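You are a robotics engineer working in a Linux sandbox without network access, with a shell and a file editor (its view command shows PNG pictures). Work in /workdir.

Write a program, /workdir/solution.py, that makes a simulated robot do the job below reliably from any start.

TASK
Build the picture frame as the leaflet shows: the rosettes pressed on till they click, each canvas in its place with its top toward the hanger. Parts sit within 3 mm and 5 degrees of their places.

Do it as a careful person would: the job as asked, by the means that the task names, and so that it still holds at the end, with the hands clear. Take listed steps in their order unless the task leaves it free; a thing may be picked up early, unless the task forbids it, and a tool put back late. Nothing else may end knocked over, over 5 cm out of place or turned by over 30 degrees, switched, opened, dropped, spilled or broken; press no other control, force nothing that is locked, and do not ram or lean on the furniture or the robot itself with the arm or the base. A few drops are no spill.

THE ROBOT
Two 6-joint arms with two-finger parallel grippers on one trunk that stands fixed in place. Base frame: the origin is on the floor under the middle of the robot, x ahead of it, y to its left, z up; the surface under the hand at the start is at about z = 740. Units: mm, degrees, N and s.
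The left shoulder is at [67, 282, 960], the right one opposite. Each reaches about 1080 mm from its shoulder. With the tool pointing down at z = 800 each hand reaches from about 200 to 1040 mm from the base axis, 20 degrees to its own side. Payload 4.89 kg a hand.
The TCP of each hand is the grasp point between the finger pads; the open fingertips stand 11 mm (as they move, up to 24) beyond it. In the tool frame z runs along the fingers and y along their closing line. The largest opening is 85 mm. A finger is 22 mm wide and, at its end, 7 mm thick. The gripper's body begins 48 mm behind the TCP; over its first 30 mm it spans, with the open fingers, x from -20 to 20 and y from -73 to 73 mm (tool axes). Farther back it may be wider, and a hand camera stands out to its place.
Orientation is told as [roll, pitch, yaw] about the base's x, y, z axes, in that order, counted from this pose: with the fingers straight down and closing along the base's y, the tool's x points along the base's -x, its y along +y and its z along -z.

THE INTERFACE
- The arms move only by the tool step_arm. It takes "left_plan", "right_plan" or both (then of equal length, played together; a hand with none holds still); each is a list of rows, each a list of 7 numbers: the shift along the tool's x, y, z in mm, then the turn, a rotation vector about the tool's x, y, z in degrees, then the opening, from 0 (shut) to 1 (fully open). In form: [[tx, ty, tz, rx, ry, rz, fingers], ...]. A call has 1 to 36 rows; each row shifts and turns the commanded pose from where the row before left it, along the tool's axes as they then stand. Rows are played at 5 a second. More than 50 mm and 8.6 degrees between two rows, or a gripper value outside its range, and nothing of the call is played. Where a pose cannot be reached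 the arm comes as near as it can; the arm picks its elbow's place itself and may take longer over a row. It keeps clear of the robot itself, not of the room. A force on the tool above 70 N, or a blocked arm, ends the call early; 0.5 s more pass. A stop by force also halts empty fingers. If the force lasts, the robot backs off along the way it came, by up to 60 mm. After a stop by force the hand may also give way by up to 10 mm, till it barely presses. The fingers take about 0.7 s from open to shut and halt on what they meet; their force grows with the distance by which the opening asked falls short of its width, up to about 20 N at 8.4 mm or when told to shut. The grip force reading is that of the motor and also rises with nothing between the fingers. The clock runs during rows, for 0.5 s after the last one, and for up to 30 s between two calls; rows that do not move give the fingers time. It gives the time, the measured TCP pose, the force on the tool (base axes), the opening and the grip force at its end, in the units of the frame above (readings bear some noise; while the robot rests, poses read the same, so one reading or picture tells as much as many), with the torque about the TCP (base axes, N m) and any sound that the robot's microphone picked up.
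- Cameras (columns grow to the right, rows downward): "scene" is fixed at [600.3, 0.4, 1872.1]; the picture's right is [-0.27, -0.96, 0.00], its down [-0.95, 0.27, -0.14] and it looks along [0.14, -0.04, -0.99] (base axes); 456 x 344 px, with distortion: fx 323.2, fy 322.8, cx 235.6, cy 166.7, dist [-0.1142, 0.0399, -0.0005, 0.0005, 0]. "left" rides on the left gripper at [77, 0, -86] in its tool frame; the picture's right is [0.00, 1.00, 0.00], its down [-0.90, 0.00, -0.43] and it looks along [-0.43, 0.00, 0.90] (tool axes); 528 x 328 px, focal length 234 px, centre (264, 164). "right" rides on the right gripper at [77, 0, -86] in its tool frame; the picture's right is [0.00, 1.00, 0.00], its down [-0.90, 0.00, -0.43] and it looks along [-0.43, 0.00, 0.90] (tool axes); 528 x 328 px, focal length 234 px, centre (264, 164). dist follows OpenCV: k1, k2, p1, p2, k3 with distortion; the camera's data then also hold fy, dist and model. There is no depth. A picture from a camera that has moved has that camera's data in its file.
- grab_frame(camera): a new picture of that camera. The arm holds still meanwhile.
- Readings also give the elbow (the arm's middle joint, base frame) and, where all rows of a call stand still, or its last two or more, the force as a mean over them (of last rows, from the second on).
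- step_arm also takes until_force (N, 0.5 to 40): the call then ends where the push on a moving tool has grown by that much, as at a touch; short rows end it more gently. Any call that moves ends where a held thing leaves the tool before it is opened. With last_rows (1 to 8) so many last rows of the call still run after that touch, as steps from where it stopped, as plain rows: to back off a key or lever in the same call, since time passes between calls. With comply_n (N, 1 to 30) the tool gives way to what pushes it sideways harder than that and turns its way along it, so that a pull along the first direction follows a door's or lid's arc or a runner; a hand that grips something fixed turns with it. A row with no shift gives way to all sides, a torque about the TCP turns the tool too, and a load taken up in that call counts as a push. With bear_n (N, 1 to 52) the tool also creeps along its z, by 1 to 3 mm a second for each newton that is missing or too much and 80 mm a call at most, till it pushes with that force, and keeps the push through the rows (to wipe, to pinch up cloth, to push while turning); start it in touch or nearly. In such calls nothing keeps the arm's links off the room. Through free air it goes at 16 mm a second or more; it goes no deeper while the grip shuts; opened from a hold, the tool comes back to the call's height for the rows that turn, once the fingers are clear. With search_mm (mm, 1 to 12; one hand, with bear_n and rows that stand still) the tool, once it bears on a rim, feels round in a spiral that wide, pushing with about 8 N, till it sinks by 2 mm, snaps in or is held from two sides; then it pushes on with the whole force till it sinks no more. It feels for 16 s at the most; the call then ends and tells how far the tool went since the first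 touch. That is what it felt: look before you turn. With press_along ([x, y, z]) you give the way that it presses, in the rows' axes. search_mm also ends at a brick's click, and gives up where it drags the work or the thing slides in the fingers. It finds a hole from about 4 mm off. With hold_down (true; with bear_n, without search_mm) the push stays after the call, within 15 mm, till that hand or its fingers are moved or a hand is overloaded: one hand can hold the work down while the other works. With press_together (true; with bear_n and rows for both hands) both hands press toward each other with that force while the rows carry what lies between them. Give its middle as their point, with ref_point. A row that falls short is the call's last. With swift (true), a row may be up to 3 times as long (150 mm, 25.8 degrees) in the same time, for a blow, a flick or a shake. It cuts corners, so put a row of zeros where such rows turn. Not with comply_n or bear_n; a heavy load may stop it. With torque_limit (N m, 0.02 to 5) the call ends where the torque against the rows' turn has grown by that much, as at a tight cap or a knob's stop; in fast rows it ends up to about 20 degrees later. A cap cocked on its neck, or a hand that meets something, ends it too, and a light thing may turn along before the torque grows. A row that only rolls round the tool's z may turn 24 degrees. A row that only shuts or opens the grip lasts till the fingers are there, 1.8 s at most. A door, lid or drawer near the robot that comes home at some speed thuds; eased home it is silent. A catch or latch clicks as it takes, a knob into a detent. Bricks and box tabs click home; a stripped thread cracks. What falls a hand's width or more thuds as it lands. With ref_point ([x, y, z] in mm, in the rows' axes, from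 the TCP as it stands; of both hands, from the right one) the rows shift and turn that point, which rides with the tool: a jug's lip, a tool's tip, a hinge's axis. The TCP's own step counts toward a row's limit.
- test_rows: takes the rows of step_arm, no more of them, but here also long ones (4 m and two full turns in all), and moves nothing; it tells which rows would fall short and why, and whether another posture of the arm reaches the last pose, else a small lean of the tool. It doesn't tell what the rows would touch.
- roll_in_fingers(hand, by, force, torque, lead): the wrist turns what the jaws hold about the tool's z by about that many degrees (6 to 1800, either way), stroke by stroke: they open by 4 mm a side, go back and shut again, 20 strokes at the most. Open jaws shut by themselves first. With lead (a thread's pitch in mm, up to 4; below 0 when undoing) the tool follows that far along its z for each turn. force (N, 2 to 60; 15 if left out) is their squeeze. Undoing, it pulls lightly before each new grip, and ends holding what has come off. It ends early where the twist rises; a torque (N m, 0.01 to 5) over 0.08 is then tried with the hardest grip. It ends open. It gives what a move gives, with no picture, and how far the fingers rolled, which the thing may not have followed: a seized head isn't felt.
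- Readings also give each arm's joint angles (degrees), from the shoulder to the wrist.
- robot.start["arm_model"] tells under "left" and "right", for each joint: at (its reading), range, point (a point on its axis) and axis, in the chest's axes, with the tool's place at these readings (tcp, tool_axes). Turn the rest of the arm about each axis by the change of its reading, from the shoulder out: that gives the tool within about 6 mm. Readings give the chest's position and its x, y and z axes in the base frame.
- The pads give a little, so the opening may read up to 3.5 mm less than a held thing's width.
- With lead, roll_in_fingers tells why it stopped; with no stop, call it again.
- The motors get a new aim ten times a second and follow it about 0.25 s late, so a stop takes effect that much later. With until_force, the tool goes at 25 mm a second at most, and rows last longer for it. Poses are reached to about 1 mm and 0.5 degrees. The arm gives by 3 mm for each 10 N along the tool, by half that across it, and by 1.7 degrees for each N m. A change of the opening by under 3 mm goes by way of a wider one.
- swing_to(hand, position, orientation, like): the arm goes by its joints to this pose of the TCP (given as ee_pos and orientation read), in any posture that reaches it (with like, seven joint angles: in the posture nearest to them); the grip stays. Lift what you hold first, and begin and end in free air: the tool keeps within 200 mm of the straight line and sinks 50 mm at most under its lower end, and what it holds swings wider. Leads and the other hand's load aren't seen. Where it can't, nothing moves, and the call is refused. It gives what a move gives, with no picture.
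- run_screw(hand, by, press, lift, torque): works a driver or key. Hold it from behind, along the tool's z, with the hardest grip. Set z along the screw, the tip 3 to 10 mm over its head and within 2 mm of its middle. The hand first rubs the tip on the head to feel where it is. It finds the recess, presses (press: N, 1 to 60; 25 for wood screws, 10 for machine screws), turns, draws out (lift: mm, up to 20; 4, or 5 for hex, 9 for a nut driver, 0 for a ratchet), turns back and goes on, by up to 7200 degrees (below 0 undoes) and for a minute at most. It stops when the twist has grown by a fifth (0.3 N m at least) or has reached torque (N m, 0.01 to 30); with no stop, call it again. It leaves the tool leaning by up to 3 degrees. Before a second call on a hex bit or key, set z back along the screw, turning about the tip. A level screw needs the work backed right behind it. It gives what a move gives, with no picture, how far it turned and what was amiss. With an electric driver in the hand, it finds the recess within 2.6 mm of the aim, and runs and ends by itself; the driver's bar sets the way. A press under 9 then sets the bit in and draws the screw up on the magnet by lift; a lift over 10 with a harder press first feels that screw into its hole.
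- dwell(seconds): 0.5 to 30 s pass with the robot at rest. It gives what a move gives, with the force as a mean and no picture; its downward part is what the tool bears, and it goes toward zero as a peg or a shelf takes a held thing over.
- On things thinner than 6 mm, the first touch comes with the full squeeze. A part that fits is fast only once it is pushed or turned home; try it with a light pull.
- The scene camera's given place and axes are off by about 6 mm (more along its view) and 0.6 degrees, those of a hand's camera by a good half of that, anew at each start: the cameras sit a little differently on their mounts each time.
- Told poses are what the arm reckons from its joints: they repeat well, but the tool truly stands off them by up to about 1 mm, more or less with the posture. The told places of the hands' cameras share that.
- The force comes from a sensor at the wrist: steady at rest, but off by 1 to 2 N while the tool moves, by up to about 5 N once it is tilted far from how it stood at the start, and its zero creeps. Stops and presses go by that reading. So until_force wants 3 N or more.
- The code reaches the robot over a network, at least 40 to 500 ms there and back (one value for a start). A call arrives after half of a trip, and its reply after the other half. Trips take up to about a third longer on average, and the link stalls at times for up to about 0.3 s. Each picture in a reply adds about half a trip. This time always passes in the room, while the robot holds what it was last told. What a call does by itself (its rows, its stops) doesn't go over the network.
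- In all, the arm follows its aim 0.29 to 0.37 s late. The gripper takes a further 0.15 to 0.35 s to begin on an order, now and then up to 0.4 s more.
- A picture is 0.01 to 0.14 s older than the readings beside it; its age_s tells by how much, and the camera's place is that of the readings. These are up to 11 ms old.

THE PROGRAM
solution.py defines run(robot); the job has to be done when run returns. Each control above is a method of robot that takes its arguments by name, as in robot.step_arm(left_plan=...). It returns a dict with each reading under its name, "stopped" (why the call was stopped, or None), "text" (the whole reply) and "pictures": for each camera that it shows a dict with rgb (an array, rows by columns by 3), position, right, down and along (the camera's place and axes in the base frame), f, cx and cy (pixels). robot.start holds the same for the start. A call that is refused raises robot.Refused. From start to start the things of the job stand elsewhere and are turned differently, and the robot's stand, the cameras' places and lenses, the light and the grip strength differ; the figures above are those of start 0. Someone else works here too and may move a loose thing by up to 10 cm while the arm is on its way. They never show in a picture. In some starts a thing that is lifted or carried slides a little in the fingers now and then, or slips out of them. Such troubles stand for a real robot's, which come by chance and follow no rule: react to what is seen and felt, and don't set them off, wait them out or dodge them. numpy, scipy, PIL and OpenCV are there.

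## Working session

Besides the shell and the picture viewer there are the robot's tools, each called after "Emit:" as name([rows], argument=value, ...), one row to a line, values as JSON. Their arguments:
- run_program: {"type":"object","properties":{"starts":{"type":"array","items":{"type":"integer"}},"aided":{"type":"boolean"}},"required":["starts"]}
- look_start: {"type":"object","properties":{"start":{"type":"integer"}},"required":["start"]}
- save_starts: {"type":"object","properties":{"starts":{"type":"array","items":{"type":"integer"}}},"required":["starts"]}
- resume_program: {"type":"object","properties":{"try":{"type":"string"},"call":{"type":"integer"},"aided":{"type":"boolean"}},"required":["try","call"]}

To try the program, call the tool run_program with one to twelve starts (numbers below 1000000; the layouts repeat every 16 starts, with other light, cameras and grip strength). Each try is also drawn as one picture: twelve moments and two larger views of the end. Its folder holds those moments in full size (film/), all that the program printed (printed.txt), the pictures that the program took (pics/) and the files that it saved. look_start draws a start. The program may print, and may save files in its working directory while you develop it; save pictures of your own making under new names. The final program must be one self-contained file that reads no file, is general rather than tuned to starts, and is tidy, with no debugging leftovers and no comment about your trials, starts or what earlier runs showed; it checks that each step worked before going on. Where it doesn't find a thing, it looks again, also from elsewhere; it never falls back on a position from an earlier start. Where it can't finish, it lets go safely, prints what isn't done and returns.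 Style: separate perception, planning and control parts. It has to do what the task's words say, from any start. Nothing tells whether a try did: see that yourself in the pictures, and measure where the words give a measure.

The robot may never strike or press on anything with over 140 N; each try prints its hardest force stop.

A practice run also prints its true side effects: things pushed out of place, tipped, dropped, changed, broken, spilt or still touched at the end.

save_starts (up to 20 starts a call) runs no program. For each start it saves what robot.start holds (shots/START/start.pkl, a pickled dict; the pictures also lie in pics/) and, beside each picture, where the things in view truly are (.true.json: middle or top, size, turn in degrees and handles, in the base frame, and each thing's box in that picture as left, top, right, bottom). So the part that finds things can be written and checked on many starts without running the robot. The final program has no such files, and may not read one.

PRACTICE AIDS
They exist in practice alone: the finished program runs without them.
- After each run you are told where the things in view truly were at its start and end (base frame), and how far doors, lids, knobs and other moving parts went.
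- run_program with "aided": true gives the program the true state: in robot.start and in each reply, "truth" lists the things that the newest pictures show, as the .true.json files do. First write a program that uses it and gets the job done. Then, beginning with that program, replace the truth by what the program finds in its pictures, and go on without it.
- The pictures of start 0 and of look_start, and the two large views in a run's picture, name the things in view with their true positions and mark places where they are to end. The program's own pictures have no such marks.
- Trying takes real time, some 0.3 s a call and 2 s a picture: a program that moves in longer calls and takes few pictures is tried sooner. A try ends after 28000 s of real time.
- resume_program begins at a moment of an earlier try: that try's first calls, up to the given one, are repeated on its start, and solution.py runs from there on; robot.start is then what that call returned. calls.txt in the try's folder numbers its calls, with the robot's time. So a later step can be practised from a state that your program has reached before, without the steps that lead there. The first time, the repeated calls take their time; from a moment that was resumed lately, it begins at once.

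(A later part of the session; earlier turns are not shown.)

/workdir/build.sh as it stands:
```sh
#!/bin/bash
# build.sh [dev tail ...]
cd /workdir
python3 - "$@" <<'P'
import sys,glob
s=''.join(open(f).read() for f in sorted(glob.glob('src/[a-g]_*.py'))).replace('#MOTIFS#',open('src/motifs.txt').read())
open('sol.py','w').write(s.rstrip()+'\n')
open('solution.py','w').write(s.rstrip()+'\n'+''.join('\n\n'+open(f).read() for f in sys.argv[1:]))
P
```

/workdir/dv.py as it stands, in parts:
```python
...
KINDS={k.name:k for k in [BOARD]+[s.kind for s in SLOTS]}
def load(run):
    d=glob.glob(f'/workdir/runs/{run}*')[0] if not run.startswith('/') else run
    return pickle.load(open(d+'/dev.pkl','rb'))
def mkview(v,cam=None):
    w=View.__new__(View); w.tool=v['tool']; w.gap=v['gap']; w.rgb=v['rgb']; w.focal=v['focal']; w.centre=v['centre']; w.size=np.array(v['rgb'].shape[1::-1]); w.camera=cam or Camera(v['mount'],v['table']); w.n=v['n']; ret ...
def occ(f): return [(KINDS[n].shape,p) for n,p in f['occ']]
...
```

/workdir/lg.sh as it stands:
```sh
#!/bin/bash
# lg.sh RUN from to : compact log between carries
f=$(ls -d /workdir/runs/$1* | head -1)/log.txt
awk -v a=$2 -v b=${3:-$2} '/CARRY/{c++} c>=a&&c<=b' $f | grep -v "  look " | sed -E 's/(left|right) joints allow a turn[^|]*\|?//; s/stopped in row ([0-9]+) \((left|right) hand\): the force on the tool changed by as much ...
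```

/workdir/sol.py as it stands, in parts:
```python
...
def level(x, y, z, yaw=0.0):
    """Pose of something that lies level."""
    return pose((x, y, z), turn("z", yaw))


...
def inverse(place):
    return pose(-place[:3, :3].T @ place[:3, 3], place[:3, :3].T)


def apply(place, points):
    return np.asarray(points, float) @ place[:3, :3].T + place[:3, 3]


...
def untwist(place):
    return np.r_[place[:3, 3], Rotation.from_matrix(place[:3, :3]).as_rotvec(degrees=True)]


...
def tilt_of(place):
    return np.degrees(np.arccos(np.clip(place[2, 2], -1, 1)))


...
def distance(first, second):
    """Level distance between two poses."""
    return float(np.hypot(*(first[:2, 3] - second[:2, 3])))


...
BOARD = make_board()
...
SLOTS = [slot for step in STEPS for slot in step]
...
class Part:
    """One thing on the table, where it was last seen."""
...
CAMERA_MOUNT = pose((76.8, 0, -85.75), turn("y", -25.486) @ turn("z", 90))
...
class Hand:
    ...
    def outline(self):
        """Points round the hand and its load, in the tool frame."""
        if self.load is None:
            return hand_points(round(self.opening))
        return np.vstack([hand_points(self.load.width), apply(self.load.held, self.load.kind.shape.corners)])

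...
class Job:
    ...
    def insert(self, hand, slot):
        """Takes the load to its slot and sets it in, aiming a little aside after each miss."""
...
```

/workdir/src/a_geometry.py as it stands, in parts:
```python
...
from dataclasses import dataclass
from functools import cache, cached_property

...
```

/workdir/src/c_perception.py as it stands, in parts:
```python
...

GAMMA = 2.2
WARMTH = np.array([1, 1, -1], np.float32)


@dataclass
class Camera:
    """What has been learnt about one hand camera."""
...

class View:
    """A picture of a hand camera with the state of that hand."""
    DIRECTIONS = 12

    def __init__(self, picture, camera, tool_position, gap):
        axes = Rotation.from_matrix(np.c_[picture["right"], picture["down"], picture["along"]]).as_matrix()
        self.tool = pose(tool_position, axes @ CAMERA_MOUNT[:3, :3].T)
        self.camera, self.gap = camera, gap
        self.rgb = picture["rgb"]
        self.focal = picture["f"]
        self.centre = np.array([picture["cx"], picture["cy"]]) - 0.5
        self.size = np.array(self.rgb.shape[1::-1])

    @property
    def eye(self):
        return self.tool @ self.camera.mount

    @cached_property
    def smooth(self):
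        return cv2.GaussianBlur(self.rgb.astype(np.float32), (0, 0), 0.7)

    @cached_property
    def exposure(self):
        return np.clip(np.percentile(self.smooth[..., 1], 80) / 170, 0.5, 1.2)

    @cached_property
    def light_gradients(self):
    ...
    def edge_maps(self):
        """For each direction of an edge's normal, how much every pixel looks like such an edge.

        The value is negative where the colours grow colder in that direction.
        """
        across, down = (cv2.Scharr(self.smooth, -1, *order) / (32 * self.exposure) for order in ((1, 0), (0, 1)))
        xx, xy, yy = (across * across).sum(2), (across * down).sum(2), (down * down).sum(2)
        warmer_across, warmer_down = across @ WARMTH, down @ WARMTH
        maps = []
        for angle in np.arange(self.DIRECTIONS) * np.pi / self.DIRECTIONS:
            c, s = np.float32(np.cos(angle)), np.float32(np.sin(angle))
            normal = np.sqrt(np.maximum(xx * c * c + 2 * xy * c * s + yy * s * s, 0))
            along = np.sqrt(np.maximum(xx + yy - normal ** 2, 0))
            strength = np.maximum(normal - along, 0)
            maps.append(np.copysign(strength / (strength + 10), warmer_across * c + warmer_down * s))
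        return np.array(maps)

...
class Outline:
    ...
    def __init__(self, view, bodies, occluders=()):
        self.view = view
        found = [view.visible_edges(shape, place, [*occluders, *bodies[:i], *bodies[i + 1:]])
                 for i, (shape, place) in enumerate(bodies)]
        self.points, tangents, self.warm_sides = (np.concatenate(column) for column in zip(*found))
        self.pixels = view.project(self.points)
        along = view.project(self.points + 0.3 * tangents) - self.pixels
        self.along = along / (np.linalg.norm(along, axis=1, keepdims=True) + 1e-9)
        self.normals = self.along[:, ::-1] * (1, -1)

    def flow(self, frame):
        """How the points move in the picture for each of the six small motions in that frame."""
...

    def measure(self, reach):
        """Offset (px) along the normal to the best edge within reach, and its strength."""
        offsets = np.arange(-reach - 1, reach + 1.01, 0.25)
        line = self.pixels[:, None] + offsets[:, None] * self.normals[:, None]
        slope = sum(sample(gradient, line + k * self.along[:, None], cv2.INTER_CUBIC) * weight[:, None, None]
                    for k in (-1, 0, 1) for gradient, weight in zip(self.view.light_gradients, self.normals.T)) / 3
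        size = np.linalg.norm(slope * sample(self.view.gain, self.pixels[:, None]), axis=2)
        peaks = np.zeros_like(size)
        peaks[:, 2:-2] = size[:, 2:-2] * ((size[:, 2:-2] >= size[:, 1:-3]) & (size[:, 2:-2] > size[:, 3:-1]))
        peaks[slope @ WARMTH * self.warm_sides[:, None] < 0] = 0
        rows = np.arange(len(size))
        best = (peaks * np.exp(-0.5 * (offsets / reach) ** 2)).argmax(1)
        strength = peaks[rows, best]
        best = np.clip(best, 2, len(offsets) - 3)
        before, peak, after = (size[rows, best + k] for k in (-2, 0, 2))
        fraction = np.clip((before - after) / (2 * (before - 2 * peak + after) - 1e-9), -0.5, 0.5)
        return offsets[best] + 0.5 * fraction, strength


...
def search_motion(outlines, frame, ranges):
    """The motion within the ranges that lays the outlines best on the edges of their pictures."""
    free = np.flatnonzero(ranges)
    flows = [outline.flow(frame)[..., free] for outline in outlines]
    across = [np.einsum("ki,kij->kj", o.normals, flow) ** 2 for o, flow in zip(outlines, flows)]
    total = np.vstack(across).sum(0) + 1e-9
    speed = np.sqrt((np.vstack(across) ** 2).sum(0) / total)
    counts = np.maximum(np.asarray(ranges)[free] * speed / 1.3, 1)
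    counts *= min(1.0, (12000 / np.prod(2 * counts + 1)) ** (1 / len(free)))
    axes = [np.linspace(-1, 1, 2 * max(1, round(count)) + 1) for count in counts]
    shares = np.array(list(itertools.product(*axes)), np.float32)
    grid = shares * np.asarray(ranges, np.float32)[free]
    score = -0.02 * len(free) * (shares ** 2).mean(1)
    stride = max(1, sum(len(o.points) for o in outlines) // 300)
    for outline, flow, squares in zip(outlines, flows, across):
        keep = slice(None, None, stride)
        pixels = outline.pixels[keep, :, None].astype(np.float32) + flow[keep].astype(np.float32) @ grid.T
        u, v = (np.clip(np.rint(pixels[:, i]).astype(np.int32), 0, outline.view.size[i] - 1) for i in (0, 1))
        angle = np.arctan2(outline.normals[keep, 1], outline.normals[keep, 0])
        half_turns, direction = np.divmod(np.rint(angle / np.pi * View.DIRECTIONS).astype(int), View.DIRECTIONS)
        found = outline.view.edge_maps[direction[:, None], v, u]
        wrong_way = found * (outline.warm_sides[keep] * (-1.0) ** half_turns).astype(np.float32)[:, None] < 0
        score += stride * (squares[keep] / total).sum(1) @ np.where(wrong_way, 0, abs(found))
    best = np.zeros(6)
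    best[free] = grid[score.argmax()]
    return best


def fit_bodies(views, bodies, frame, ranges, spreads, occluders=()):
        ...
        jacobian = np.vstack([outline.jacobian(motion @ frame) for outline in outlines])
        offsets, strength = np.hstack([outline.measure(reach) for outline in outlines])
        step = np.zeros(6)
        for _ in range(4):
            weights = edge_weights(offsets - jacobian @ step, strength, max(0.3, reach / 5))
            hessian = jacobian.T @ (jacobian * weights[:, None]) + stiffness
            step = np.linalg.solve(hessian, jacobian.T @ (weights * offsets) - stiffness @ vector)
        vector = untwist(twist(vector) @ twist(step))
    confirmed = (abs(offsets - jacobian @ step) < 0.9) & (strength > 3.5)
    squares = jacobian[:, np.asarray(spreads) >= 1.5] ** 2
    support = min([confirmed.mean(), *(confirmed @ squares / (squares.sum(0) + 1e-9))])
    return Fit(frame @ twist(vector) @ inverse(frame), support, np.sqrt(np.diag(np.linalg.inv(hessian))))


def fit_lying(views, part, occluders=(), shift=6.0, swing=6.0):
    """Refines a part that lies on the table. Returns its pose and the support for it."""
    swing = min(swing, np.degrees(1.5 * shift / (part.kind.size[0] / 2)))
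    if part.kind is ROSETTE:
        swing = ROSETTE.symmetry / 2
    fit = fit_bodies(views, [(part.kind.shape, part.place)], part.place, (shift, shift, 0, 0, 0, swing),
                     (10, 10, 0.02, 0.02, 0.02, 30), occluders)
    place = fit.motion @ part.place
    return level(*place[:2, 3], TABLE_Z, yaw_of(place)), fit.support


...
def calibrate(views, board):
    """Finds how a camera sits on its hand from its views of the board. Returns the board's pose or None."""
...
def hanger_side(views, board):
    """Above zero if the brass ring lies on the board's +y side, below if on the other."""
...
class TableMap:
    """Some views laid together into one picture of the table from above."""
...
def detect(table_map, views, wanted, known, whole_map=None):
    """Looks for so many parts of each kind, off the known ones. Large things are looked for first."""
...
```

View /workdir/tmp/a.png

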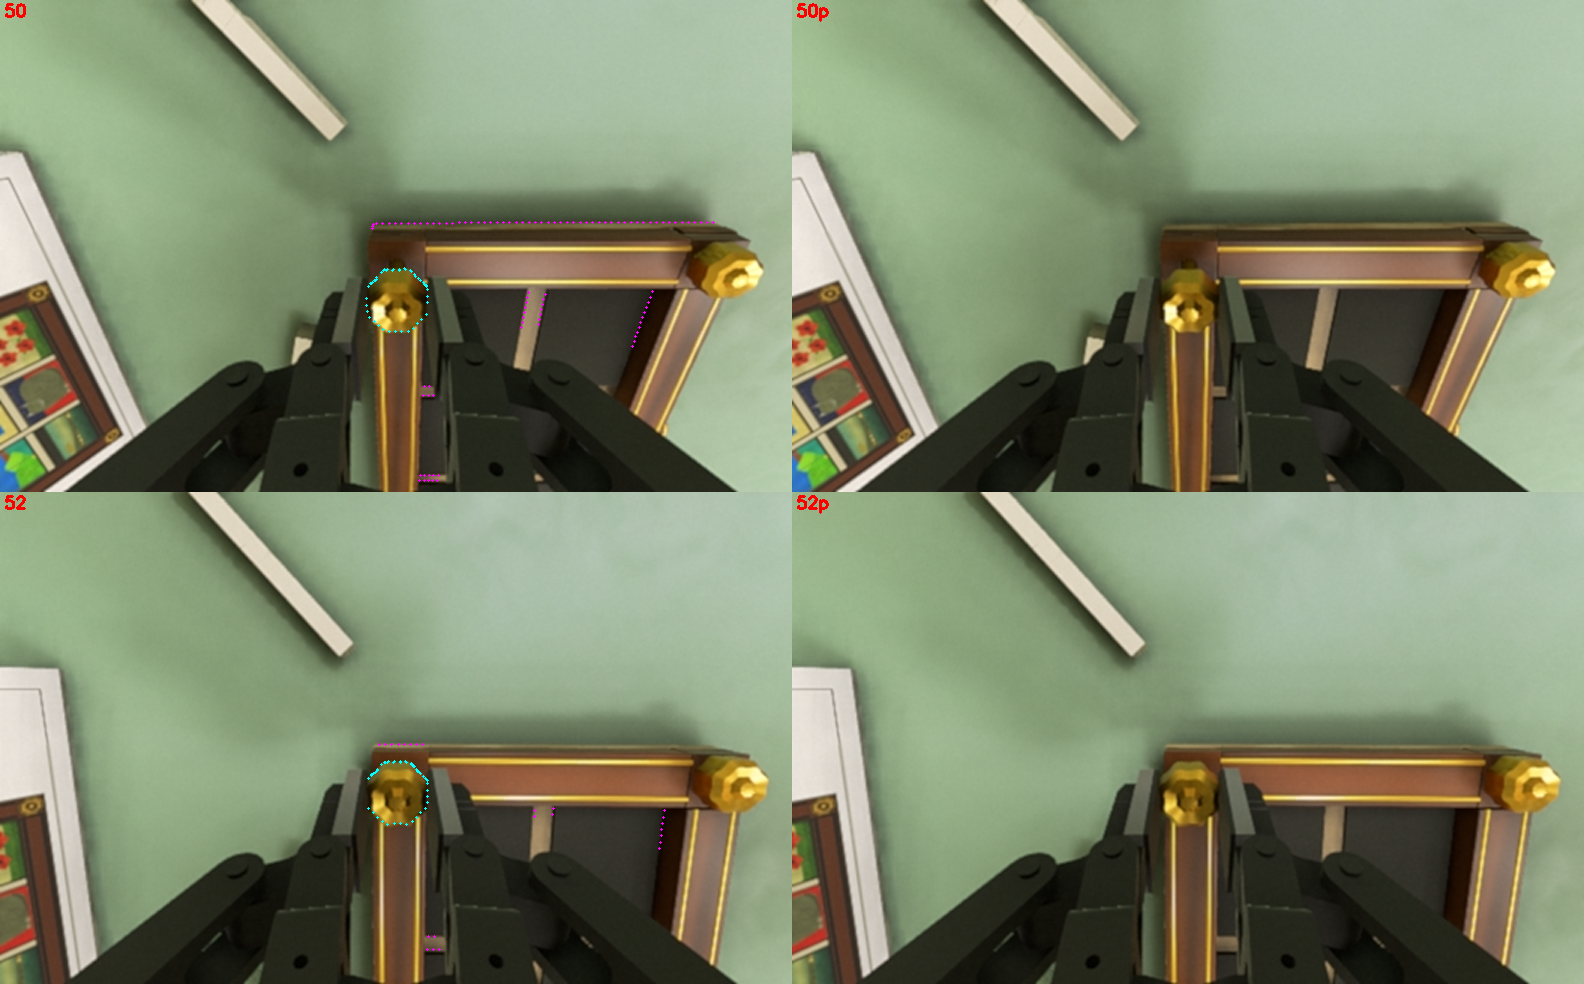

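```bash
cd /workdir && cat > tmp/s1.py <<'E'
import sys,glob,pickle
sys.path.insert(0,'/workdir')
from dv import *
for d in sorted(glob.glob('/workdir/runs/01[1-9]_*/dev.pkl')):
    D=pickle.load(open(d,'rb'))
    for v in D['views']:
        for f in v['fits']:
            if f['what']=='held':
                m=untwist(inverse(f['before'])@f['after'])
                if np.linalg.norm(m[:3])>1.5 or abs(m[3:5]).max()>1.2:
                    print(d.split('/')[3],v['n'],f['kind'],f"{f['support']:.2f}",m.round(1),'z',round(f['after'][2,3]-740,1), 'tilt',round(tilt_of(f['after']),1))
E
python3 tmp/s1.py; grep -h "left the tool\|thud" runs/*/log.txt | cut -c1-330
```

```text
011_start0 26 long rail 0.71 [ 0.5  0.  -1.7 -0.   1.3  0.2] z 41.9 tilt 1.6
011_start0 27 long rail 0.72 [-0.2  0.1 -1.6  0.3  1.3 -0. ] z 6.1 tilt 1.4
011_start0 31 long rail 0.75 [ 0.2  0.2 -2.3 -0.  -0.9 -0.1] z 40.1 tilt 0.8
011_start0 32 long rail 0.41 [ 3.6 -0.1  0.3 -0.4 -0.4 -0. ] z 7.9 tilt 0.7
011_start0 32 long rail 0.46 [ 3.6 -0.1  0.3 -0.4 -0.4 -0. ] z 7.9 tilt 0.7
011_start0 42 short rail 0.51 [-4.2 -0.1  1.8 -0.2 -1.7 -0.1] z 9.1 tilt 1.2
011_start0 42 short rail 0.51 [-4.2 -0.1  1.8 -0.2 -1.7 -0.1] z 9.1 tilt 1.2
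011_start0 42 short rail 0.32 [ 1.  -0.2  1.5 -0.3 -5.   0.1] z 8.8 tilt 4.4
011_start0 43 short rail 0.93 [ 4.2  0.1 -0.3  0.1  1.2  0.1] z 38.5 tilt 0.6
011_start0 44 short rail 0.54 [ 1.  -0.1  0.3 -0.1 -1.3 -0.2] z 9.2 tilt 1.4
011_start0 44 short rail 0.55 [-0.8 -0.2  0.8 -0.4 -3.9 -0.1] z 9.7 tilt 4.1
011_start0 60 rosette 1.00 [ 1.  -1.2  0.   0.1 -0.1  1.7] z 41.1 tilt 0.5
011_start15 32 long rail 0.68 [-2.3  0.8 -6.2  0.8  3.9  0.3] z 2.0 tilt 3.7
011_start15 32 long rail 0.68 [-2.5  0.9 -7.7  0.8  4.6  0.4] z 0.4 tilt 4.4
011_start15 33 long rail 0.48 [ 0.8  0.2 -1.3  0.5  0.1  0.1] z 49.2 tilt 4.0
011_start15 33 long rail 0.48 [ 0.7  0.2 -1.5  0.5  0.2  0.1] z 48.9 tilt 4.0
011_start15 33 long rail 0.53 [ 1.8 -0.6  6.3 -0.3 -3.8 -0.3] z 56.6 tilt 0.4
011_start15 34 long rail 0.60 [-0.9 -0.1 -1.7  0.2  3.2 -0.2] z 1.4 tilt 3.4
011_start15 34 long rail 0.53 [-1.9 -0.  -1.6  0.3  3.5 -0.2] z 1.5 tilt 3.6
011_start15 34 long rail 0.54 [-1.9 -0.  -1.6  0.3  3.5 -0.2] z 1.5 tilt 3.7
011_start15 35 long rail 0.56 [ 0.1 -0.7  6.4 -0.6 -3.1 -0.3] z 55.9 tilt 0.7
011_start15 35 long rail 0.57 [ 0.1 -0.7  6.5 -0.6 -3.2 -0.3] z 56.1 tilt 0.6
011_start15 35 long rail 0.54 [ 0.1 -0.7  6.5 -0.6 -3.2 -0.3] z 56.1 tilt 0.6
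011_start15 41 short rail 0.77 [-0.  -0.   2.2  0.  -0.6 -0.1] z 7.8 tilt 0.1
011_start15 71 short divider 1.00 [-0.8  0.1  1.4  0.   0.4 -0.1] z 43.5 tilt 0.8
011_start15 72 short divider 0.88 [-1.7 -0.1 -1.4  0.   2.6 -0. ] z 13.7 tilt 2.0
011_start15 73 short divider 1.00 [ 1.8  0.1  1.   0.1 -3.1  0.1] z 44.7 tilt 1.2
011_start15 74 short divider 0.76 [-1.7 -0.1 -0.6 -0.1  1.1  0.1] z 9.9 tilt 1.6
011_start15 75 short divider 0.54 [-4.3 -0.1  1.7  0.3  0.8 -0.9] z 40.7 tilt 1.9
011_start15 75 short divider 0.54 [-6.   0.1  3.1  0.3  2.6 -0.7] z 42.2 tilt 3.7
011_start15 75 short divider 0.81 [-11.7   0.6  17.2  -0.1 -16.8   0. ] z 56.4 tilt 15.7
011_start15 76 short divider 0.50 [-1.9 -0.2 -3.4  0.  -1.9 -0.1] z 27.6 tilt 0.4
011_start15 76 short divider 0.82 [-5.1 -0.8 -8.3  0.1 -3.7 -0.9] z 22.8 tilt 1.7
011_start15 77 short divider 0.77 [ 0.   0.2 -1.6  0.  -0.7  0.5] z 41.7 tilt 2.5
011_start15 78 short divider 0.26 [-5.1 -0.  -1.6  0.  -0.6 -0.1] z 18.0 tilt 0.7
011_start15 78 short divider 0.16 [-10.2  -0.1  -2.3  -0.    0.2  -0.1] z 17.4 tilt 0.8
011_start7 32 long rail 0.37 [ 1.8 -0.9 -6.5 -0.8 -3.8  0.4] z 1.7 tilt 3.7
011_start9 29 long rail 0.62 [ 0.3 -0.1  1.5 -0.5 -1.1  0. ] z 9.6 tilt 0.9
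011_start9 29 long rail 0.62 [ 0.3 -0.1  1.6 -0.5 -1.2  0. ] z 9.7 tilt 0.9
011_start9 44 short rail 0.59 [-6.5 -0.1 -0.6 -0.1 -0.7 -0.1] z 7.5 tilt 0.8
011_start9 44 short rail 0.49 [-6.5 -0.1 -0.6 -0.1 -0.7 -0.1] z 7.5 tilt 0.8
011_start9 75 short divider 0.80 [ 1.   0.   1.6 -0.  -2.2  0. ] z 9.5 tilt 2.5
011_start9 76 short divider 1.00 [-1.2  0.  -0.4 -0.   1.8 -0. ] z 43.2 tilt 1.0
011_start9 82 hill canvas 0.81 [-1.2  0.2  0.6  0.4 -1.4  0.1] z 12.5 tilt 2.2
011_start9 97 poppy canvas 0.83 [ 0.2 -0.   1.5 -0.3 -2.   0.3] z 21.7 tilt 2.0
011_start9 98 poppy canvas 0.92 [-0.2  0.  -1.4  0.3  1.9 -0.4] z 37.2 tilt 0.1
011_start9 111 sunflower canvas 0.65 [ 1.5 -0.8  2.2 -0.7 -4.  -1.2] z 16.2 tilt 4.4
011_start9 111 sunflower canvas 0.65 [ 1.5 -0.8  2.2 -0.7 -4.  -1.2] z 16.2 tilt 4.4
011_start9 111 sunflower canvas 0.69 [ 0.1 -0.  -3.3 -0.1 -9.2 -0.5] z 10.7 tilt 9.5
011_start9 112 sunflower canvas 0.98 [-1.7  0.7 -2.   0.6  4.   1.2] z 42.3 tilt 0.3
011_start9 113 sunflower canvas 0.60 [ 1.5 -0.6  2.  -0.4 -3.7 -1.3] z 15.9 tilt 4.5
011_start9 113 sunflower canvas 0.73 [ 2.5 -0.6  3.  -0.5 -6.3 -1.1] z 17.0 tilt 7.0
011_start9 114 sunflower canvas 0.99 [-2.7  0.6 -2.9  0.5  6.2  1. ] z 43.1 tilt 0.9
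011_start9 115 sunflower canvas 0.72 [ 1.4 -0.8  2.2 -0.8 -3.8 -1.1] z 16.2 tilt 4.3
011_start9 116 sunflower canvas 0.93 [-1.6  0.7 -2.   0.8  3.8  1.2] z 42.3 tilt 0.4
011_start9 117 sunflower canvas 0.86 [ 1.9 -0.7  2.2 -0.6 -4.5 -1.2] z 16.0 tilt 4.3
012_start17 60 rosette 0.79 [-6.5  0.1  1.7 -0.   1.3  0.3] z 42.8 tilt 1.4
012_start17 92 short divider 1.00 [-1.  -0.1  1.8  0.   1.1 -0.2] z 42.2 tilt 1.1
012_start19 31 long rail 0.61 [-0.4 -0.  -4.2  0.1  4.   0.1] z 38.1 tilt 4.1
012_start19 32 long rail 0.45 [-1.4 -0.7  1.  -0.1 -1.  -0.7] z 16.8 tilt 2.1
012_start19 33 long rail 0.57 [ 1.8  0.3  2.3  0.2 -2.5  0.2] z 48.9 tilt 4.8
012_start19 44 short rail 0.55 [-2.  -0.1  0.4 -0.1 -0.   0.1] z 9.6 tilt 0.7
012_start20 26 long rail 0.87 [-0.5 -0.2 -3.6  0.1  3.9 -0.1] z 38.1 tilt 3.6
012_start20 36 short rail 0.78 [ 0.  -0.  -5.2  0.   0.4 -0.2] z 36.7 tilt 0.2
012_start20 44 short rail 0.90 [-0.1 -0.  -5.3  0.   0.6 -0.1] z 35.5 tilt 0.4
012_start20 85 harbour canvas 0.97 [ 0.6 -0.1 -3.3 -0.1 -1.2 -0. ] z 38.4 tilt 1.4
012_start20 90 palm canvas 0.96 [ 0.6 -0.2 -4.1  0.  -0.5 -0.1] z 38.4 tilt 0.4
012_start20 107 poppy canvas 0.89 [-0.1 -0.1 -2.7  0.6  0.5  0.6] z 38.0 tilt 0.8
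012_start20 108 poppy canvas 0.92 [ 0.6 -1.2 -0.1 -1.8 -0.3 -0.2] z 13.9 tilt 1.5
012_start22 62 rosette 0.27 [-1.5 -1.1  0.   0.   0.  -6.2] z 41.0 tilt 0.1
012_start24 62 long divider 0.78 [ 0.1  1.5  0.1  0.3 -0.   1. ] z 43.0 tilt 0.3
012_start31 50 rosette 0.83 [  0.1   0.    2.1   0.  -27.5   2.3] z 43.8 tilt 27.3
012_start31 55 rosette 0.55 [ 1.9 -0.2  0.  -0.  -0.  -1.4] z 25.7 tilt 10.6
012_start31 56 rosette 0.81 [-1.8  0.2 -0.   0.   0.   1.2] z 44.2 tilt 10.6
012_start31 57 rosette 0.63 [ 1.7 -0.1 -0.  -0.  -0.   0.3] z 25.9 tilt 9.7
012_start31 58 rosette 0.79 [-1.7  0.2 -0.  -0.  -0.  -0.4] z 43.8 tilt 9.8
012_start31 59 rosette 0.55 [ 1.8 -0.3  0.  -0.   0.1  9.3] z 26.2 tilt 9.9
012_start31 60 rosette 0.57 [-1.8  0.7 -0.  -0.  -0.   0.4] z 43.8 tilt 10.0
012_start31 97 rosette 0.80 [-1.2  1.1  0.1 -0.1 -0.   0.2] z 42.8 tilt 0.4
[180]    step left 13  t 353.6 [776.4, -80.6, 807.9] [-0.4, -0.2, -40.5] F [-0.1, -0.7, 0.5] M [0.11, -0.02, 0.01] gap 0.0 left joints allow a turn about the tool's z of: [160.0, -190.0] | stopped in row 7 (left hand): the held thing left the tool; the commanded pose is now the measured one
[180] SETBACK the left arm was stopped: stopped in row 7 (left hand): the held thing left the tool; the commanded pose is now the measured one
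[383]    step right 6  t 802.2 [985.8, -94.5, 812.0] [0.1, -30.3, 71.8] F [-0.9, -0.5, -2.1] M [0.23, -0.15, -0.06] gap 0.0 right joints allow a turn about the tool's z of: [230.0, -110.0] | stopped in row 1 (right hand): the held thing left the tool; the commanded pose is now the measured one
[383] SETBACK the right arm was stopped: stopped in row 1 (right hand): the held thing left the tool; the commanded pose is now the measured one
```

```bash
cd /workdir && W=260 ./lg.sh 012_start19 8 9 | head -30; W=260 ./lg.sh 012_start31 14 15 | head -34; cat runs/012_start19/printed.txt
```

```text
[170] CARRY rosette [ 686.75 -212.75] left x0 yaw0 lean0 side0 w22 slack 14.0 -> top left rosette cost 0.20 real 598s
[171] 36 t 337.5 [589.6,-460.5,974.0] [0.0,-0.2,-13.7] F [1.1,-1.2,-0.4] M [0.17,0.17,-0.02] gap 85.1 
[172] 6 t 339.5 [558.5,-559.2,1000.0] [0.2,0.0,-0.1] F [1.1,-0.6,0.0] M [0.09,0.19,-0.02] gap 85.1 
[173] 23 t 344.9 [685.3,-213.3,809.5] [0.2,0.0,-2.0] F [-0.2,-0.4,0.7] M [0.03,-0.01,0.01] gap 36.3 
[174] lying rosette [58] sup 0.94 moved [-1.33 -1.33 0. 0. 0. -4.06] at [ 685.37 -214.04 740. ] -6.1
[175] 2 t 346.3 [685.5,-213.7,794.7] [0.1,0.0,-6.4] F [-0.7,0.5,0.9] M [-0.06,-0.1,0.01] gap 36.3 
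[176] 6 {uf8} t 348.2 [685.7,-214.8,766.0] [0.1,0.0,-6.3] F [-0.3,-0.4,0.8] M [0.06,-0.03,0.02] gap 36.3 
[177] lying rosette [59] sup 0.78 moved [-0.12 0.37 0. 0. 0. 0.46] at [ 685.29 -213.66 740. ] -5.7
[178] 1 t 350.1 [685.7,-214.9,766.2] [0.1,0.0,-6.3] F [0.3,-0.5,0.8] M [0.07,0.04,0.01] gap 22.4 
[179] 4 t 351.6 [685.8,-214.8,808.2] [0.1,0.0,-6.3] F [0.2,-0.1,-0.8] M [0.02,0.05,-0.02] gap 22.4 
[180] 13 t 353.6 [776.4,-80.6,807.9] [-0.4,-0.2,-40.5] F [-0.1,-0.7,0.5] M [0.11,-0.02,0.01] gap 0.0 stopped in row 7 (left hand): the held thing left the tool; the commanded pose is now the measured one
[180] SETBACK the left arm was stopped: stopped in row 7 (left hand): the held thing left the tool; the commanded pose is now the measured one
[181] 6 t 355.6 [710.6,-82.0,951.0] [-0.1,-0.1,0.4] F [-0.7,-0.4,0.7] M [0.05,-0.09,-0.01] gap 84.7 
[182] lying rosette [60] sup 0.70 moved [ 1.58 -2.16 0. 0. 0. -0.55] at [ 715.78 -168.89 740. ] -5.5
[182] lying rosette [60] sup 0.72 moved [ 8.99 -4.31 0. 0. 0. -10.82] at [ 918. -139.28 740. ] -0.8
[182] detect [('rosette',[716.0,-169.0],-6,0.84)]
[182] CARRY rosette [ 715.78 -168.89] left x0 yaw0 lean0 side0 w22 slack 14.0 -> top left rosette cost 0.18 real 629s
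[183] 6 t 358.1 [714.6,-169.1,811.5] [0.3,0.1,-5.8] F [-0.2,0.1,0.4] M [-0.01,-0.03,0.02] gap 36.7 
[184] lying rosette [61] sup 0.88 moved [-0.02 0.51 0. 0. 0. -3.47] at [ 715.81 -168.38 740. ] -9.0
[185] 2 t 359.5 [715.2,-168.8,794.3] [-0.3,-0.2,-8.9] F [-0.6,0.0,1.2] M [0.0,-0.08,0.02] gap 36.7 
[186] 6 {uf8} t 361.4 [716.2,-168.3,766.3] [0.0,0.5,-8.9] F [-1.0,0.1,0.1] M [-0.01,-0.14,0.02] gap 36.7 
[187] lying rosette [62] sup 0.81 moved [-0.04 0.06 0. 0. 0. 0.73] at [ 715.79 -168.32 740. ] -8.3
[188] 1 t 363.4 [716.2,-168.3,766.4] [0.0,0.5,-8.9] F [-0.4,0.1,0.2] M [-0.01,-0.05,0.02] gap 22.4 
[189] 4 t 365.0 [715.9,-168.1,808.6] [0.0,0.5,-8.9] F [-0.6,0.1,0.8] M [0.0,-0.08,0.0] gap 22.4 
[190] 13 t 368.3 [915.2,120.3,808.9] [0.3,-0.1,-94.2] F [0.5,-0.2,0.0] M [0.03,0.07,0.0] gap 22.4 
[191] try 0 0.81 [-0.04 -0.08 0.01 -0.02 0.01 0.5 ]
[191] held rosette [63] sup 0.81 moved [-0.04 -0.08 0.01 -0.02 0.01 0.5 ] at [915.29 120.5 782.5 ] -93.7
[191] board board [63] sup 0.87 moved [-0.19 -1.17 -1.52 -0.08 0.02 0.02] at [836.23 -1.27 740.38] -93.9
[192] 3 {uf8} t 370.1 [912.2,120.7,799.7] [0.3,-0.1,-94.1] F [-0.5,-0.5,0.7] M [0.09,-0.05,0.01] gap 22.4 
[192] miss [-0.1 -0.53 0.45] 0.05
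[374] CARRY long divider [1008.73 -28.32] right x-59 yaw0 lean-30 side0 w8 slack 14.0 -> long divider cost 2.09 real 1460s
[375] 34 t 788.4 [562.2,560.2,1002.3] [0.2,-0.1,-0.4] F [1.0,-0.1,-0.6] M [0.0,0.14,0.01] gap 85.1 
[376] 19 t 793.4 [986.0,-94.6,815.2] [0.1,-29.8,71.8] F [-0.2,-0.3,-0.5] M [0.12,-0.05,0.0] gap 22.4 
[377] lying long divider [99] sup 0.62 moved [1.2 0.5 0. 0. 0. 0.09] at [1008.64 -27.02 740. ] 71.8
[378] 2 t 795.3 [987.2,-94.8,798.6] [0.0,-29.9,71.8] F [-1.4,-0.8,-0.7] M [0.14,-0.16,-0.07] gap 22.4 
[379] 6 {uf8} t 797.5 [986.7,-94.7,770.7] [-0.1,-30.4,71.8] F [-0.4,-0.8,-1.7] M [0.23,-0.08,-0.01] gap 22.4 
[380] lying long divider [100] sup 0.99 moved [-1.4 -0.16 0. 0. 0. 0.04] at [1008.35 -28.4 740. ] 71.8
[381] 1 t 799.5 [986.8,-94.6,771.0] [-0.1,-30.4,71.8] F [-1.0,-0.6,-1.4] M [0.17,-0.12,-0.02] gap 7.9 
[382] 4 t 801.2 [986.1,-94.1,813.5] [-0.1,-30.4,71.8] F [-0.9,-0.5,-1.5] M [0.19,-0.13,-0.03] gap 0.0 
[383] 6 t 802.2 [985.8,-94.5,812.0] [0.1,-30.3,71.8] F [-0.9,-0.5,-2.1] M [0.23,-0.15,-0.06] gap 0.0 stopped in row 1 (right hand): the held thing left the tool; the commanded pose is now the measured one
[383] SETBACK the right arm was stopped: stopped in row 1 (right hand): the held thing left the tool; the commanded pose is now the measured one
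[384] 12 t 805.7 [903.0,-99.9,947.0] [1.7,-5.1,-0.3] F [0.1,0.0,-0.4] M [0.03,-0.01,0.0] gap 84.7 
[385] lying long divider [101] sup 0.77 moved [ 2.11 -2.29 0. 0. 0. -1.4 ] at [1008.6 -27.14 740. ] 71.8
[385] lying long divider [101] sup 0.35 moved [-4.69 0.67 0. 0. 0. -0.67] at [1014.28 -324.53 740. ] 129.0
[385] detect [('long divider',[1009.0,-27.0],72,0.73)]
[385] CARRY long divider [1008.6 -27.14] right x-59 yaw0 lean-30 side0 w8 slack 14.0 -> long divider cost 2.09 real 1487s
[386] 11 t 810.5 [986.2,-94.3,816.2] [0.2,-29.7,71.8] F [0.2,-1.0,-0.9] M [0.24,0.01,0.05] gap 22.4 
[387] lying long divider [102] sup 0.81 moved [0.39 0.27 0. 0. 0. 0.08] at [1008.46 -26.69 740. ] 71.8
[388] 2 t 812.4 [986.7,-93.5,798.3] [0.0,-30.2,71.8] F [-0.1,-0.5,-0.7] M [0.14,-0.02,0.02] gap 22.4 
[389] 6 {uf8} t 814.5 [986.6,-94.6,770.6] [0.1,-30.2,71.8] F [-0.4,-0.8,-1.6] M [0.22,-0.08,0.01] gap 22.4 
[390] lying long divider [103] sup 0.90 moved [-0.44 -0.02 0. 0. 0. 0.06] at [1008.34 -27.11 740. ] 71.9
[391] 1 t 816.9 [986.6,-94.5,770.8] [0.0,-30.2,71.8] F [-0.7,-0.1,-1.6] M [0.18,-0.13,-0.05] gap 7.9 
[392] 4 t 818.6 [986.7,-94.4,813.2] [0.0,-30.2,71.8] F [-1.1,0.3,-1.3] M [0.05,-0.13,-0.1] gap 7.9 
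[393] 6 t 820.8 [840.8,-95.0,813.1] [0.2,-29.6,84.5] F [-0.2,-0.3,-1.5] M [0.15,-0.01,0.0] gap 7.9 
[394] try 0 0.79 [-0.03 -0.03 -0.03 0.02 0.13 0.03]
[394] try 1 0.79 [-1.06 -0.03 0.41 0.01 0.4 0.03]
[394] held long divider [104] sup 0.79 moved [-0.03 -0.03 -0.03 0.02 0.13 0.03] at [847.54 -24.81 781.81] 84.6
[394] board board [104] sup 0.64 moved [-0.1 -1.65 0.16 -0.13 -0.11 -0.1 ] at [848.83 -24.6 740.7 ] 84.3
[395] 4 {uf8} t 823.5 [841.0,-95.5,795.8] [-0.1,-30.1,84.6] F [-1.0,-0.5,-1.2] M [0.16,-0.08,-0.07] gap 7.9 
[395] miss [-1.02 -0.48 -0.39] 0.47
[396] 3 t 825.0 [842.0,-94.9,796.4] [-0.3,-30.5,84.3] F [-1.0,-0.7,-1.4] M [0.17,-0.14,-0.06] gap 7.9 
[396] miss [0.59 0.28 0.7 ] 0.33
[397] 3 t 826.5 [840.9,-94.8,795.8] [-0.3,-30.5,84.3] F [-1.0,-0.7,-1.4] M [0.19,-0.1,-0.07] gap 7.9 
[397] miss [-0.51 0.38 0.1 ] 0.33
the left arm was stopped: stopped in row 7 (left hand): the held thing left the tool; the commanded pose is now the measured one
calls 450 views 141 real 1232s (steps 968 pics 151 cpu 65)
```

```bash
cd /workdir && cp -r src bak/src_012b && python3 - <<'E'
import re
p='src/c_perception.py'; s=open(p).read()
s=s.replace('''    @cached_property
    def smooth(self):''','''    @recent_property
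    def smooth(self):''').replace('''    @cached_property
    def light_gradients(self):''','''    @recent_property
    def light_gradients(self):''').replace('''    @cached_property
    def gain(self):''','''    @recent_property
    def gain(self):''').replace('''    @cached_property
    def edge_maps(self):''','''    @recent_property
    def edge_maps(self):''')
s=s.replace('''class View:
''','''def recent_property(method):
    """A property that is remembered for the last few objects only, to spare memory."""
    return property(lru_cache(maxsize=4)(method))


class View:
''')
s=s.replace('''        maps = []
        for angle in np.arange(self.DIRECTIONS) * np.pi / self.DIRECTIONS:
''','''        maps = np.empty((self.DIRECTIONS, *xx.shape), np.float16)
        for index, angle in enumerate(np.arange(self.DIRECTIONS) * np.pi / self.DIRECTIONS):
''').replace('''            maps.append(np.copysign(strength / (strength + 10), warmer_across * c + warmer_down * s))
        return np.array(maps)''','''            maps[index] = np.copysign(strength / (strength + 10), warmer_across * c + warmer_down * s)
        return maps''').replace("found = outline.view.edge_maps[direction[:, None], v, u]","found = outline.view.edge_maps[direction[:, None], v, u].astype(np.float32)")
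open(p,'w').write(s)
p='src/a_geometry.py'; s=open(p).read()
s=s.replace("from functools import cache, cached_property","from functools import cache, cached_property, lru_cache")
open(p,'w').write(s)
E
./build.sh src/dev.py
cat > tmp/mem.py <<'E'
import sys,resource,time
sys.path.insert(0,'/workdir')
def rss(t): print(t,resource.getrusage(resource.RUSAGE_SELF).ru_maxrss//1024,'MB',round(time.process_time(),1))
from dv import *
rss('import')
D=load('012_start17'); V=D['views'][:24]; del D; rss('load')
cams={n:Camera(CAMERA_MOUNT) for n in ('left','right')}
W=[mkview(v,cams[v['hand']]) for v in V]
views=W[:8]
board=detect(TableMap(views),views,{BOARD:1},[])[0].place; rss('board')
board=calibrate(W[8:16],board); board=calibrate(W[16:24],board); rss('cal')
hanger_side(W[8:],board); rss('hanger')
tm=TableMap(views); rss('map')
need=[s.kind for s in SLOTS]
f=detect(TableMap(views),views,{k:need.count(k) for k in need},[Part(BOARD,board)],tm); rss('detect'); print(len(f))
E
python3 tmp/mem.py
```

```text
import 91 MB 1.1
load 162 MB 1.1
board 194 MB 4.2
cal 516 MB 15.9
hanger 516 MB 15.9
map 516 MB 16.4
detect 516 MB 31.9
17
```

```bash
cd /workdir && python3 - <<'E'
p='src/c_perception.py'; s=open(p).read()
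a=s.index("    stride = max(1, sum(len(o.points) for o in outlines) // 300)")
b=s.index("    best = np.zeros(6)\n    best[free]")
s=s[:a]+'''    stride = max(1, sum(len(o.points) for o in outlines) // 300)
    for outline, flow, squares in zip(outlines, flows, across):
        index = np.arange(0, len(flow), stride)
        for batch in np.array_split(index, len(index) // 30 + 1):
            found = outline.edgeness(batch, flow[batch].astype(np.float32) @ grid.T)
            score += stride * (squares[batch] / total).sum(1).astype(np.float32) @ found
'''+s[b:]
s=s.replace('''    def measure(self, reach):''','''    def edgeness(self, index, shifts):
        """How much the picture looks like their edge at some of the points, after each of many shifts (px)."""
        pixels = self.pixels[index, :, None].astype(np.float32) + shifts
        u, v = (np.clip(np.rint(pixels[:, i]).astype(np.int32), 0, self.view.size[i] - 1) for i in (0, 1))
        angle = np.arctan2(self.normals[index, 1], self.normals[index, 0])
        half_turns, direction = np.divmod(np.rint(angle / np.pi * View.DIRECTIONS).astype(int), View.DIRECTIONS)
        found = self.view.edge_maps[direction[:, None], v, u].astype(np.float32)
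        wrong_way = found * (self.warm_sides[index] * (-1.0) ** half_turns).astype(np.float32)[:, None] < 0
        return np.where(wrong_way, 0, abs(found))

    def measure(self, reach):''')
open(p,'w').write(s)
E
./build.sh src/dev.py; python3 tmp/mem.py
```

```text
import 91 MB 1.0
load 162 MB 1.1
board 194 MB 4.0
cal 194 MB 9.9
hanger 194 MB 10.0
map 241 MB 10.5
detect 249 MB 27.1
17
```

```bash
cd /workdir && python3 - <<'E'
p='src/c_perception.py'; s=open(p).read()
s=s.replace('''    confirmed = (abs(offsets - jacobian @ step) < 0.9) & (strength > 3.5)''','''    tolerance = np.maximum(0.9, TOLERANCE * np.concatenate([outline.scale for outline in outlines]))
    confirmed = (abs(offsets - jacobian @ step) < tolerance) & (strength > 3.5)''')
s=s.replace('''        self.normals = self.along[:, ::-1] * (1, -1)
''','''        self.normals = self.along[:, ::-1] * (1, -1)
        self.scale = view.focal / apply(inverse(view.eye), self.points)[:, 2]
''')
s=s.replace("GAMMA = 2.2\n","GAMMA = 2.2\nTOLERANCE = 0.6     # mm by which an edge may lie off and still count\nLYING_Z = 0.6\n")
s=s.replace("(10, 10, 0.02, 0.02, 0.02, 30), occluders)","(10, 10, LYING_Z, 0.02, 0.02, 30), occluders)")
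open(p,'w').write(s)
E
./build.sh src/dev.py
cat > tmp/s2.py <<'E'
import sys,glob,pickle
sys.path.insert(0,'/workdir')
from dv import *
import sol
rng=np.random.default_rng(0)
VAR=[(0,0.02),(0.6,0.02),(0,0.6),(0.6,0.6),(0.75,0.6)]
R={}
for d in sorted(glob.glob('/workdir/runs/01[1-9]_*/dev.pkl')):
    D=pickle.load(open(d,'rb'))
    for v in D['views'][24:]:
        fs=[f for f in v['fits'] if f['what']=='lying']
        if len(fs)!=1 or v['tool'][2,3]>850 or fs[0]['support']<0.28: continue
        f=fs[0]; k=KINDS[f['kind']]
        if f['support']>0.7 and rng.random()<0.8: continue
        w=mkview(v); low=v['tool'][2,3]<795
        a=rng.uniform(0,6.28); r=rng.uniform(12,30); wrong=f['after']@level(r*np.cos(a),r*np.sin(a)*(rng.random()<.6),0,0)
        if distance(wrong,f['after'])<11: wrong=f['after']@level(15,0,0,0)
        row=[]
        for sol.TOLERANCE,sol.LYING_Z in VAR:
            p,s=fit_lying([w],Part(k,f['before']),occ(f),3 if low else 6); q,t=fit_lying([w],Part(k,wrong),occ(f),3 if low else 6)
            row+=[s,t if distance(q,f['after'])>3 else 0,distance(p,f['after'])]
        R.setdefault(k.name.split()[-1] if k.motif else k.name,[]).append(row)
np.set_printoptions(precision=2,suppress=True,linewidth=200)
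for k,r in R.items():
    r=np.array(r); print(k,len(r))
    for i,var in enumerate(VAR): print('  ',var,'pos',np.sort(r[:,3*i])[:6],'neg',np.sort(r[:,3*i+1])[::-1][:5],'dmax',r[:,3*i+2].max().round(1))
E
python3 tmp/s2.py
```

```text
long rail 18
   (0, 0.02) pos [0.7  0.7  0.71 0.73 0.76 0.82] neg [0.52 0.31 0.26 0.24 0.22] dmax 0.3
   (0.6, 0.02) pos [0.83 0.86 0.9  0.9  0.91 0.93] neg [0.6  0.32 0.31 0.26 0.26] dmax 0.3
   (0, 0.6) pos [0.7  0.75 0.76 0.77 0.77 0.8 ] neg [0.53 0.31 0.26 0.24 0.22] dmax 0.3
   (0.6, 0.6) pos [0.85 0.86 0.87 0.9  0.9  0.92] neg [0.6  0.31 0.28 0.27 0.25] dmax 0.3
   (0.75, 0.6) pos [0.86 0.87 0.87 0.9  0.9  0.94] neg [0.64 0.4  0.31 0.29 0.29] dmax 0.3
short rail 17
   (0, 0.02) pos [0.5  0.55 0.55 0.62 0.63 0.83] neg [0.58 0.26 0.24 0.23 0.21] dmax 0.5
   (0.6, 0.02) pos [0.62 0.72 0.91 0.92 0.92 0.92] neg [0.63 0.3  0.26 0.26 0.26] dmax 0.5
   (0, 0.6) pos [0.54 0.64 0.76 0.84 0.84 0.85] neg [0.58 0.24 0.23 0.23 0.21] dmax 0.5
   (0.6, 0.6) pos [0.85 0.89 0.9  0.91 0.95 0.96] neg [0.63 0.26 0.24 0.24 0.23] dmax 0.5
   (0.75, 0.6) pos [0.85 0.96 0.96 0.97 0.98 0.99] neg [0.7  0.34 0.28 0.28 0.28] dmax 0.5
rosette 29
   (0, 0.02) pos [0.48 0.51 0.52 0.58 0.61 0.64] neg [0.53 0.48 0.48 0.44 0.43] dmax 0.4
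   (0.6, 0.02) pos [0.48 0.56 0.58 0.6  0.61 0.65] neg [0.56 0.53 0.48 0.48 0.45] dmax 0.4
   (0, 0.6) pos [0.54 0.57 0.58 0.6  0.64 0.64] neg [0.53 0.49 0.47 0.47 0.43] dmax 7.5
   (0.6, 0.6) pos [0.58 0.58 0.58 0.6  0.64 0.67] neg [0.56 0.53 0.51 0.49 0.47] dmax 7.5
   (0.75, 0.6) pos [0.58 0.64 0.66 0.67 0.68 0.69] neg [0.59 0.56 0.54 0.53 0.52] dmax 7.5
long divider 13
   (0, 0.02) pos [0.3  0.35 0.4  0.51 0.59 0.62] neg [0.45 0.43 0.18 0.09 0.07] dmax 0.1
   (0.6, 0.02) pos [0.3  0.35 0.4  0.51 0.61 0.62] neg [0.45 0.43 0.18 0.16 0.09] dmax 0.1
   (0, 0.6) pos [0.68 0.71 0.82 0.89 0.91 0.91] neg [0.51 0.41 0.18 0.1  0.06] dmax 1.2
   (0.6, 0.6) pos [0.68 0.71 0.82 0.9  0.91 0.92] neg [0.51 0.41 0.18 0.16 0.11] dmax 1.2
   (0.75, 0.6) pos [0.71 0.77 0.83 0.9  0.91 0.92] neg [0.51 0.41 0.18 0.17 0.11] dmax 1.2
short divider 4
   (0, 0.02) pos [0.8  0.86 1.   1.  ] neg [0.47 0.16 0.05 0.  ] dmax 0.0
   (0.6, 0.02) pos [0.86 0.9  1.   1.  ] neg [0.47 0.16 0.05 0.  ] dmax 0.0
   (0, 0.6) pos [0.8 0.9 1.  1. ] neg [0.47 0.16 0.05 0.  ] dmax 0.4
   (0.6, 0.6) pos [0.9 0.9 1.  1. ] neg [0.47 0.16 0.05 0.  ] dmax 0.4
   (0.75, 0.6) pos [0.9 0.9 1.  1. ] neg [0.47 0.19 0.05 0.  ] dmax 0.4
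canvas 37
   (0, 0.02) pos [0.41 0.47 0.49 0.49 0.53 0.55] neg [0.57 0.51 0.45 0.45 0.44] dmax 0.1
   (0.6, 0.02) pos [0.47 0.49 0.49 0.5  0.55 0.57] neg [0.57 0.53 0.49 0.48 0.45] dmax 0.1
   (0, 0.6) pos [0.68 0.76 0.79 0.83 0.86 0.87] neg [0.58 0.53 0.51 0.5  0.49] dmax 1.8
   (0.6, 0.6) pos [0.79 0.85 0.86 0.87 0.87 0.88] neg [0.58 0.54 0.54 0.53 0.53] dmax 1.8
   (0.75, 0.6) pos [0.87 0.89 0.9  0.92 0.92 0.93] neg [0.62 0.62 0.58 0.58 0.57] dmax 1.8
```

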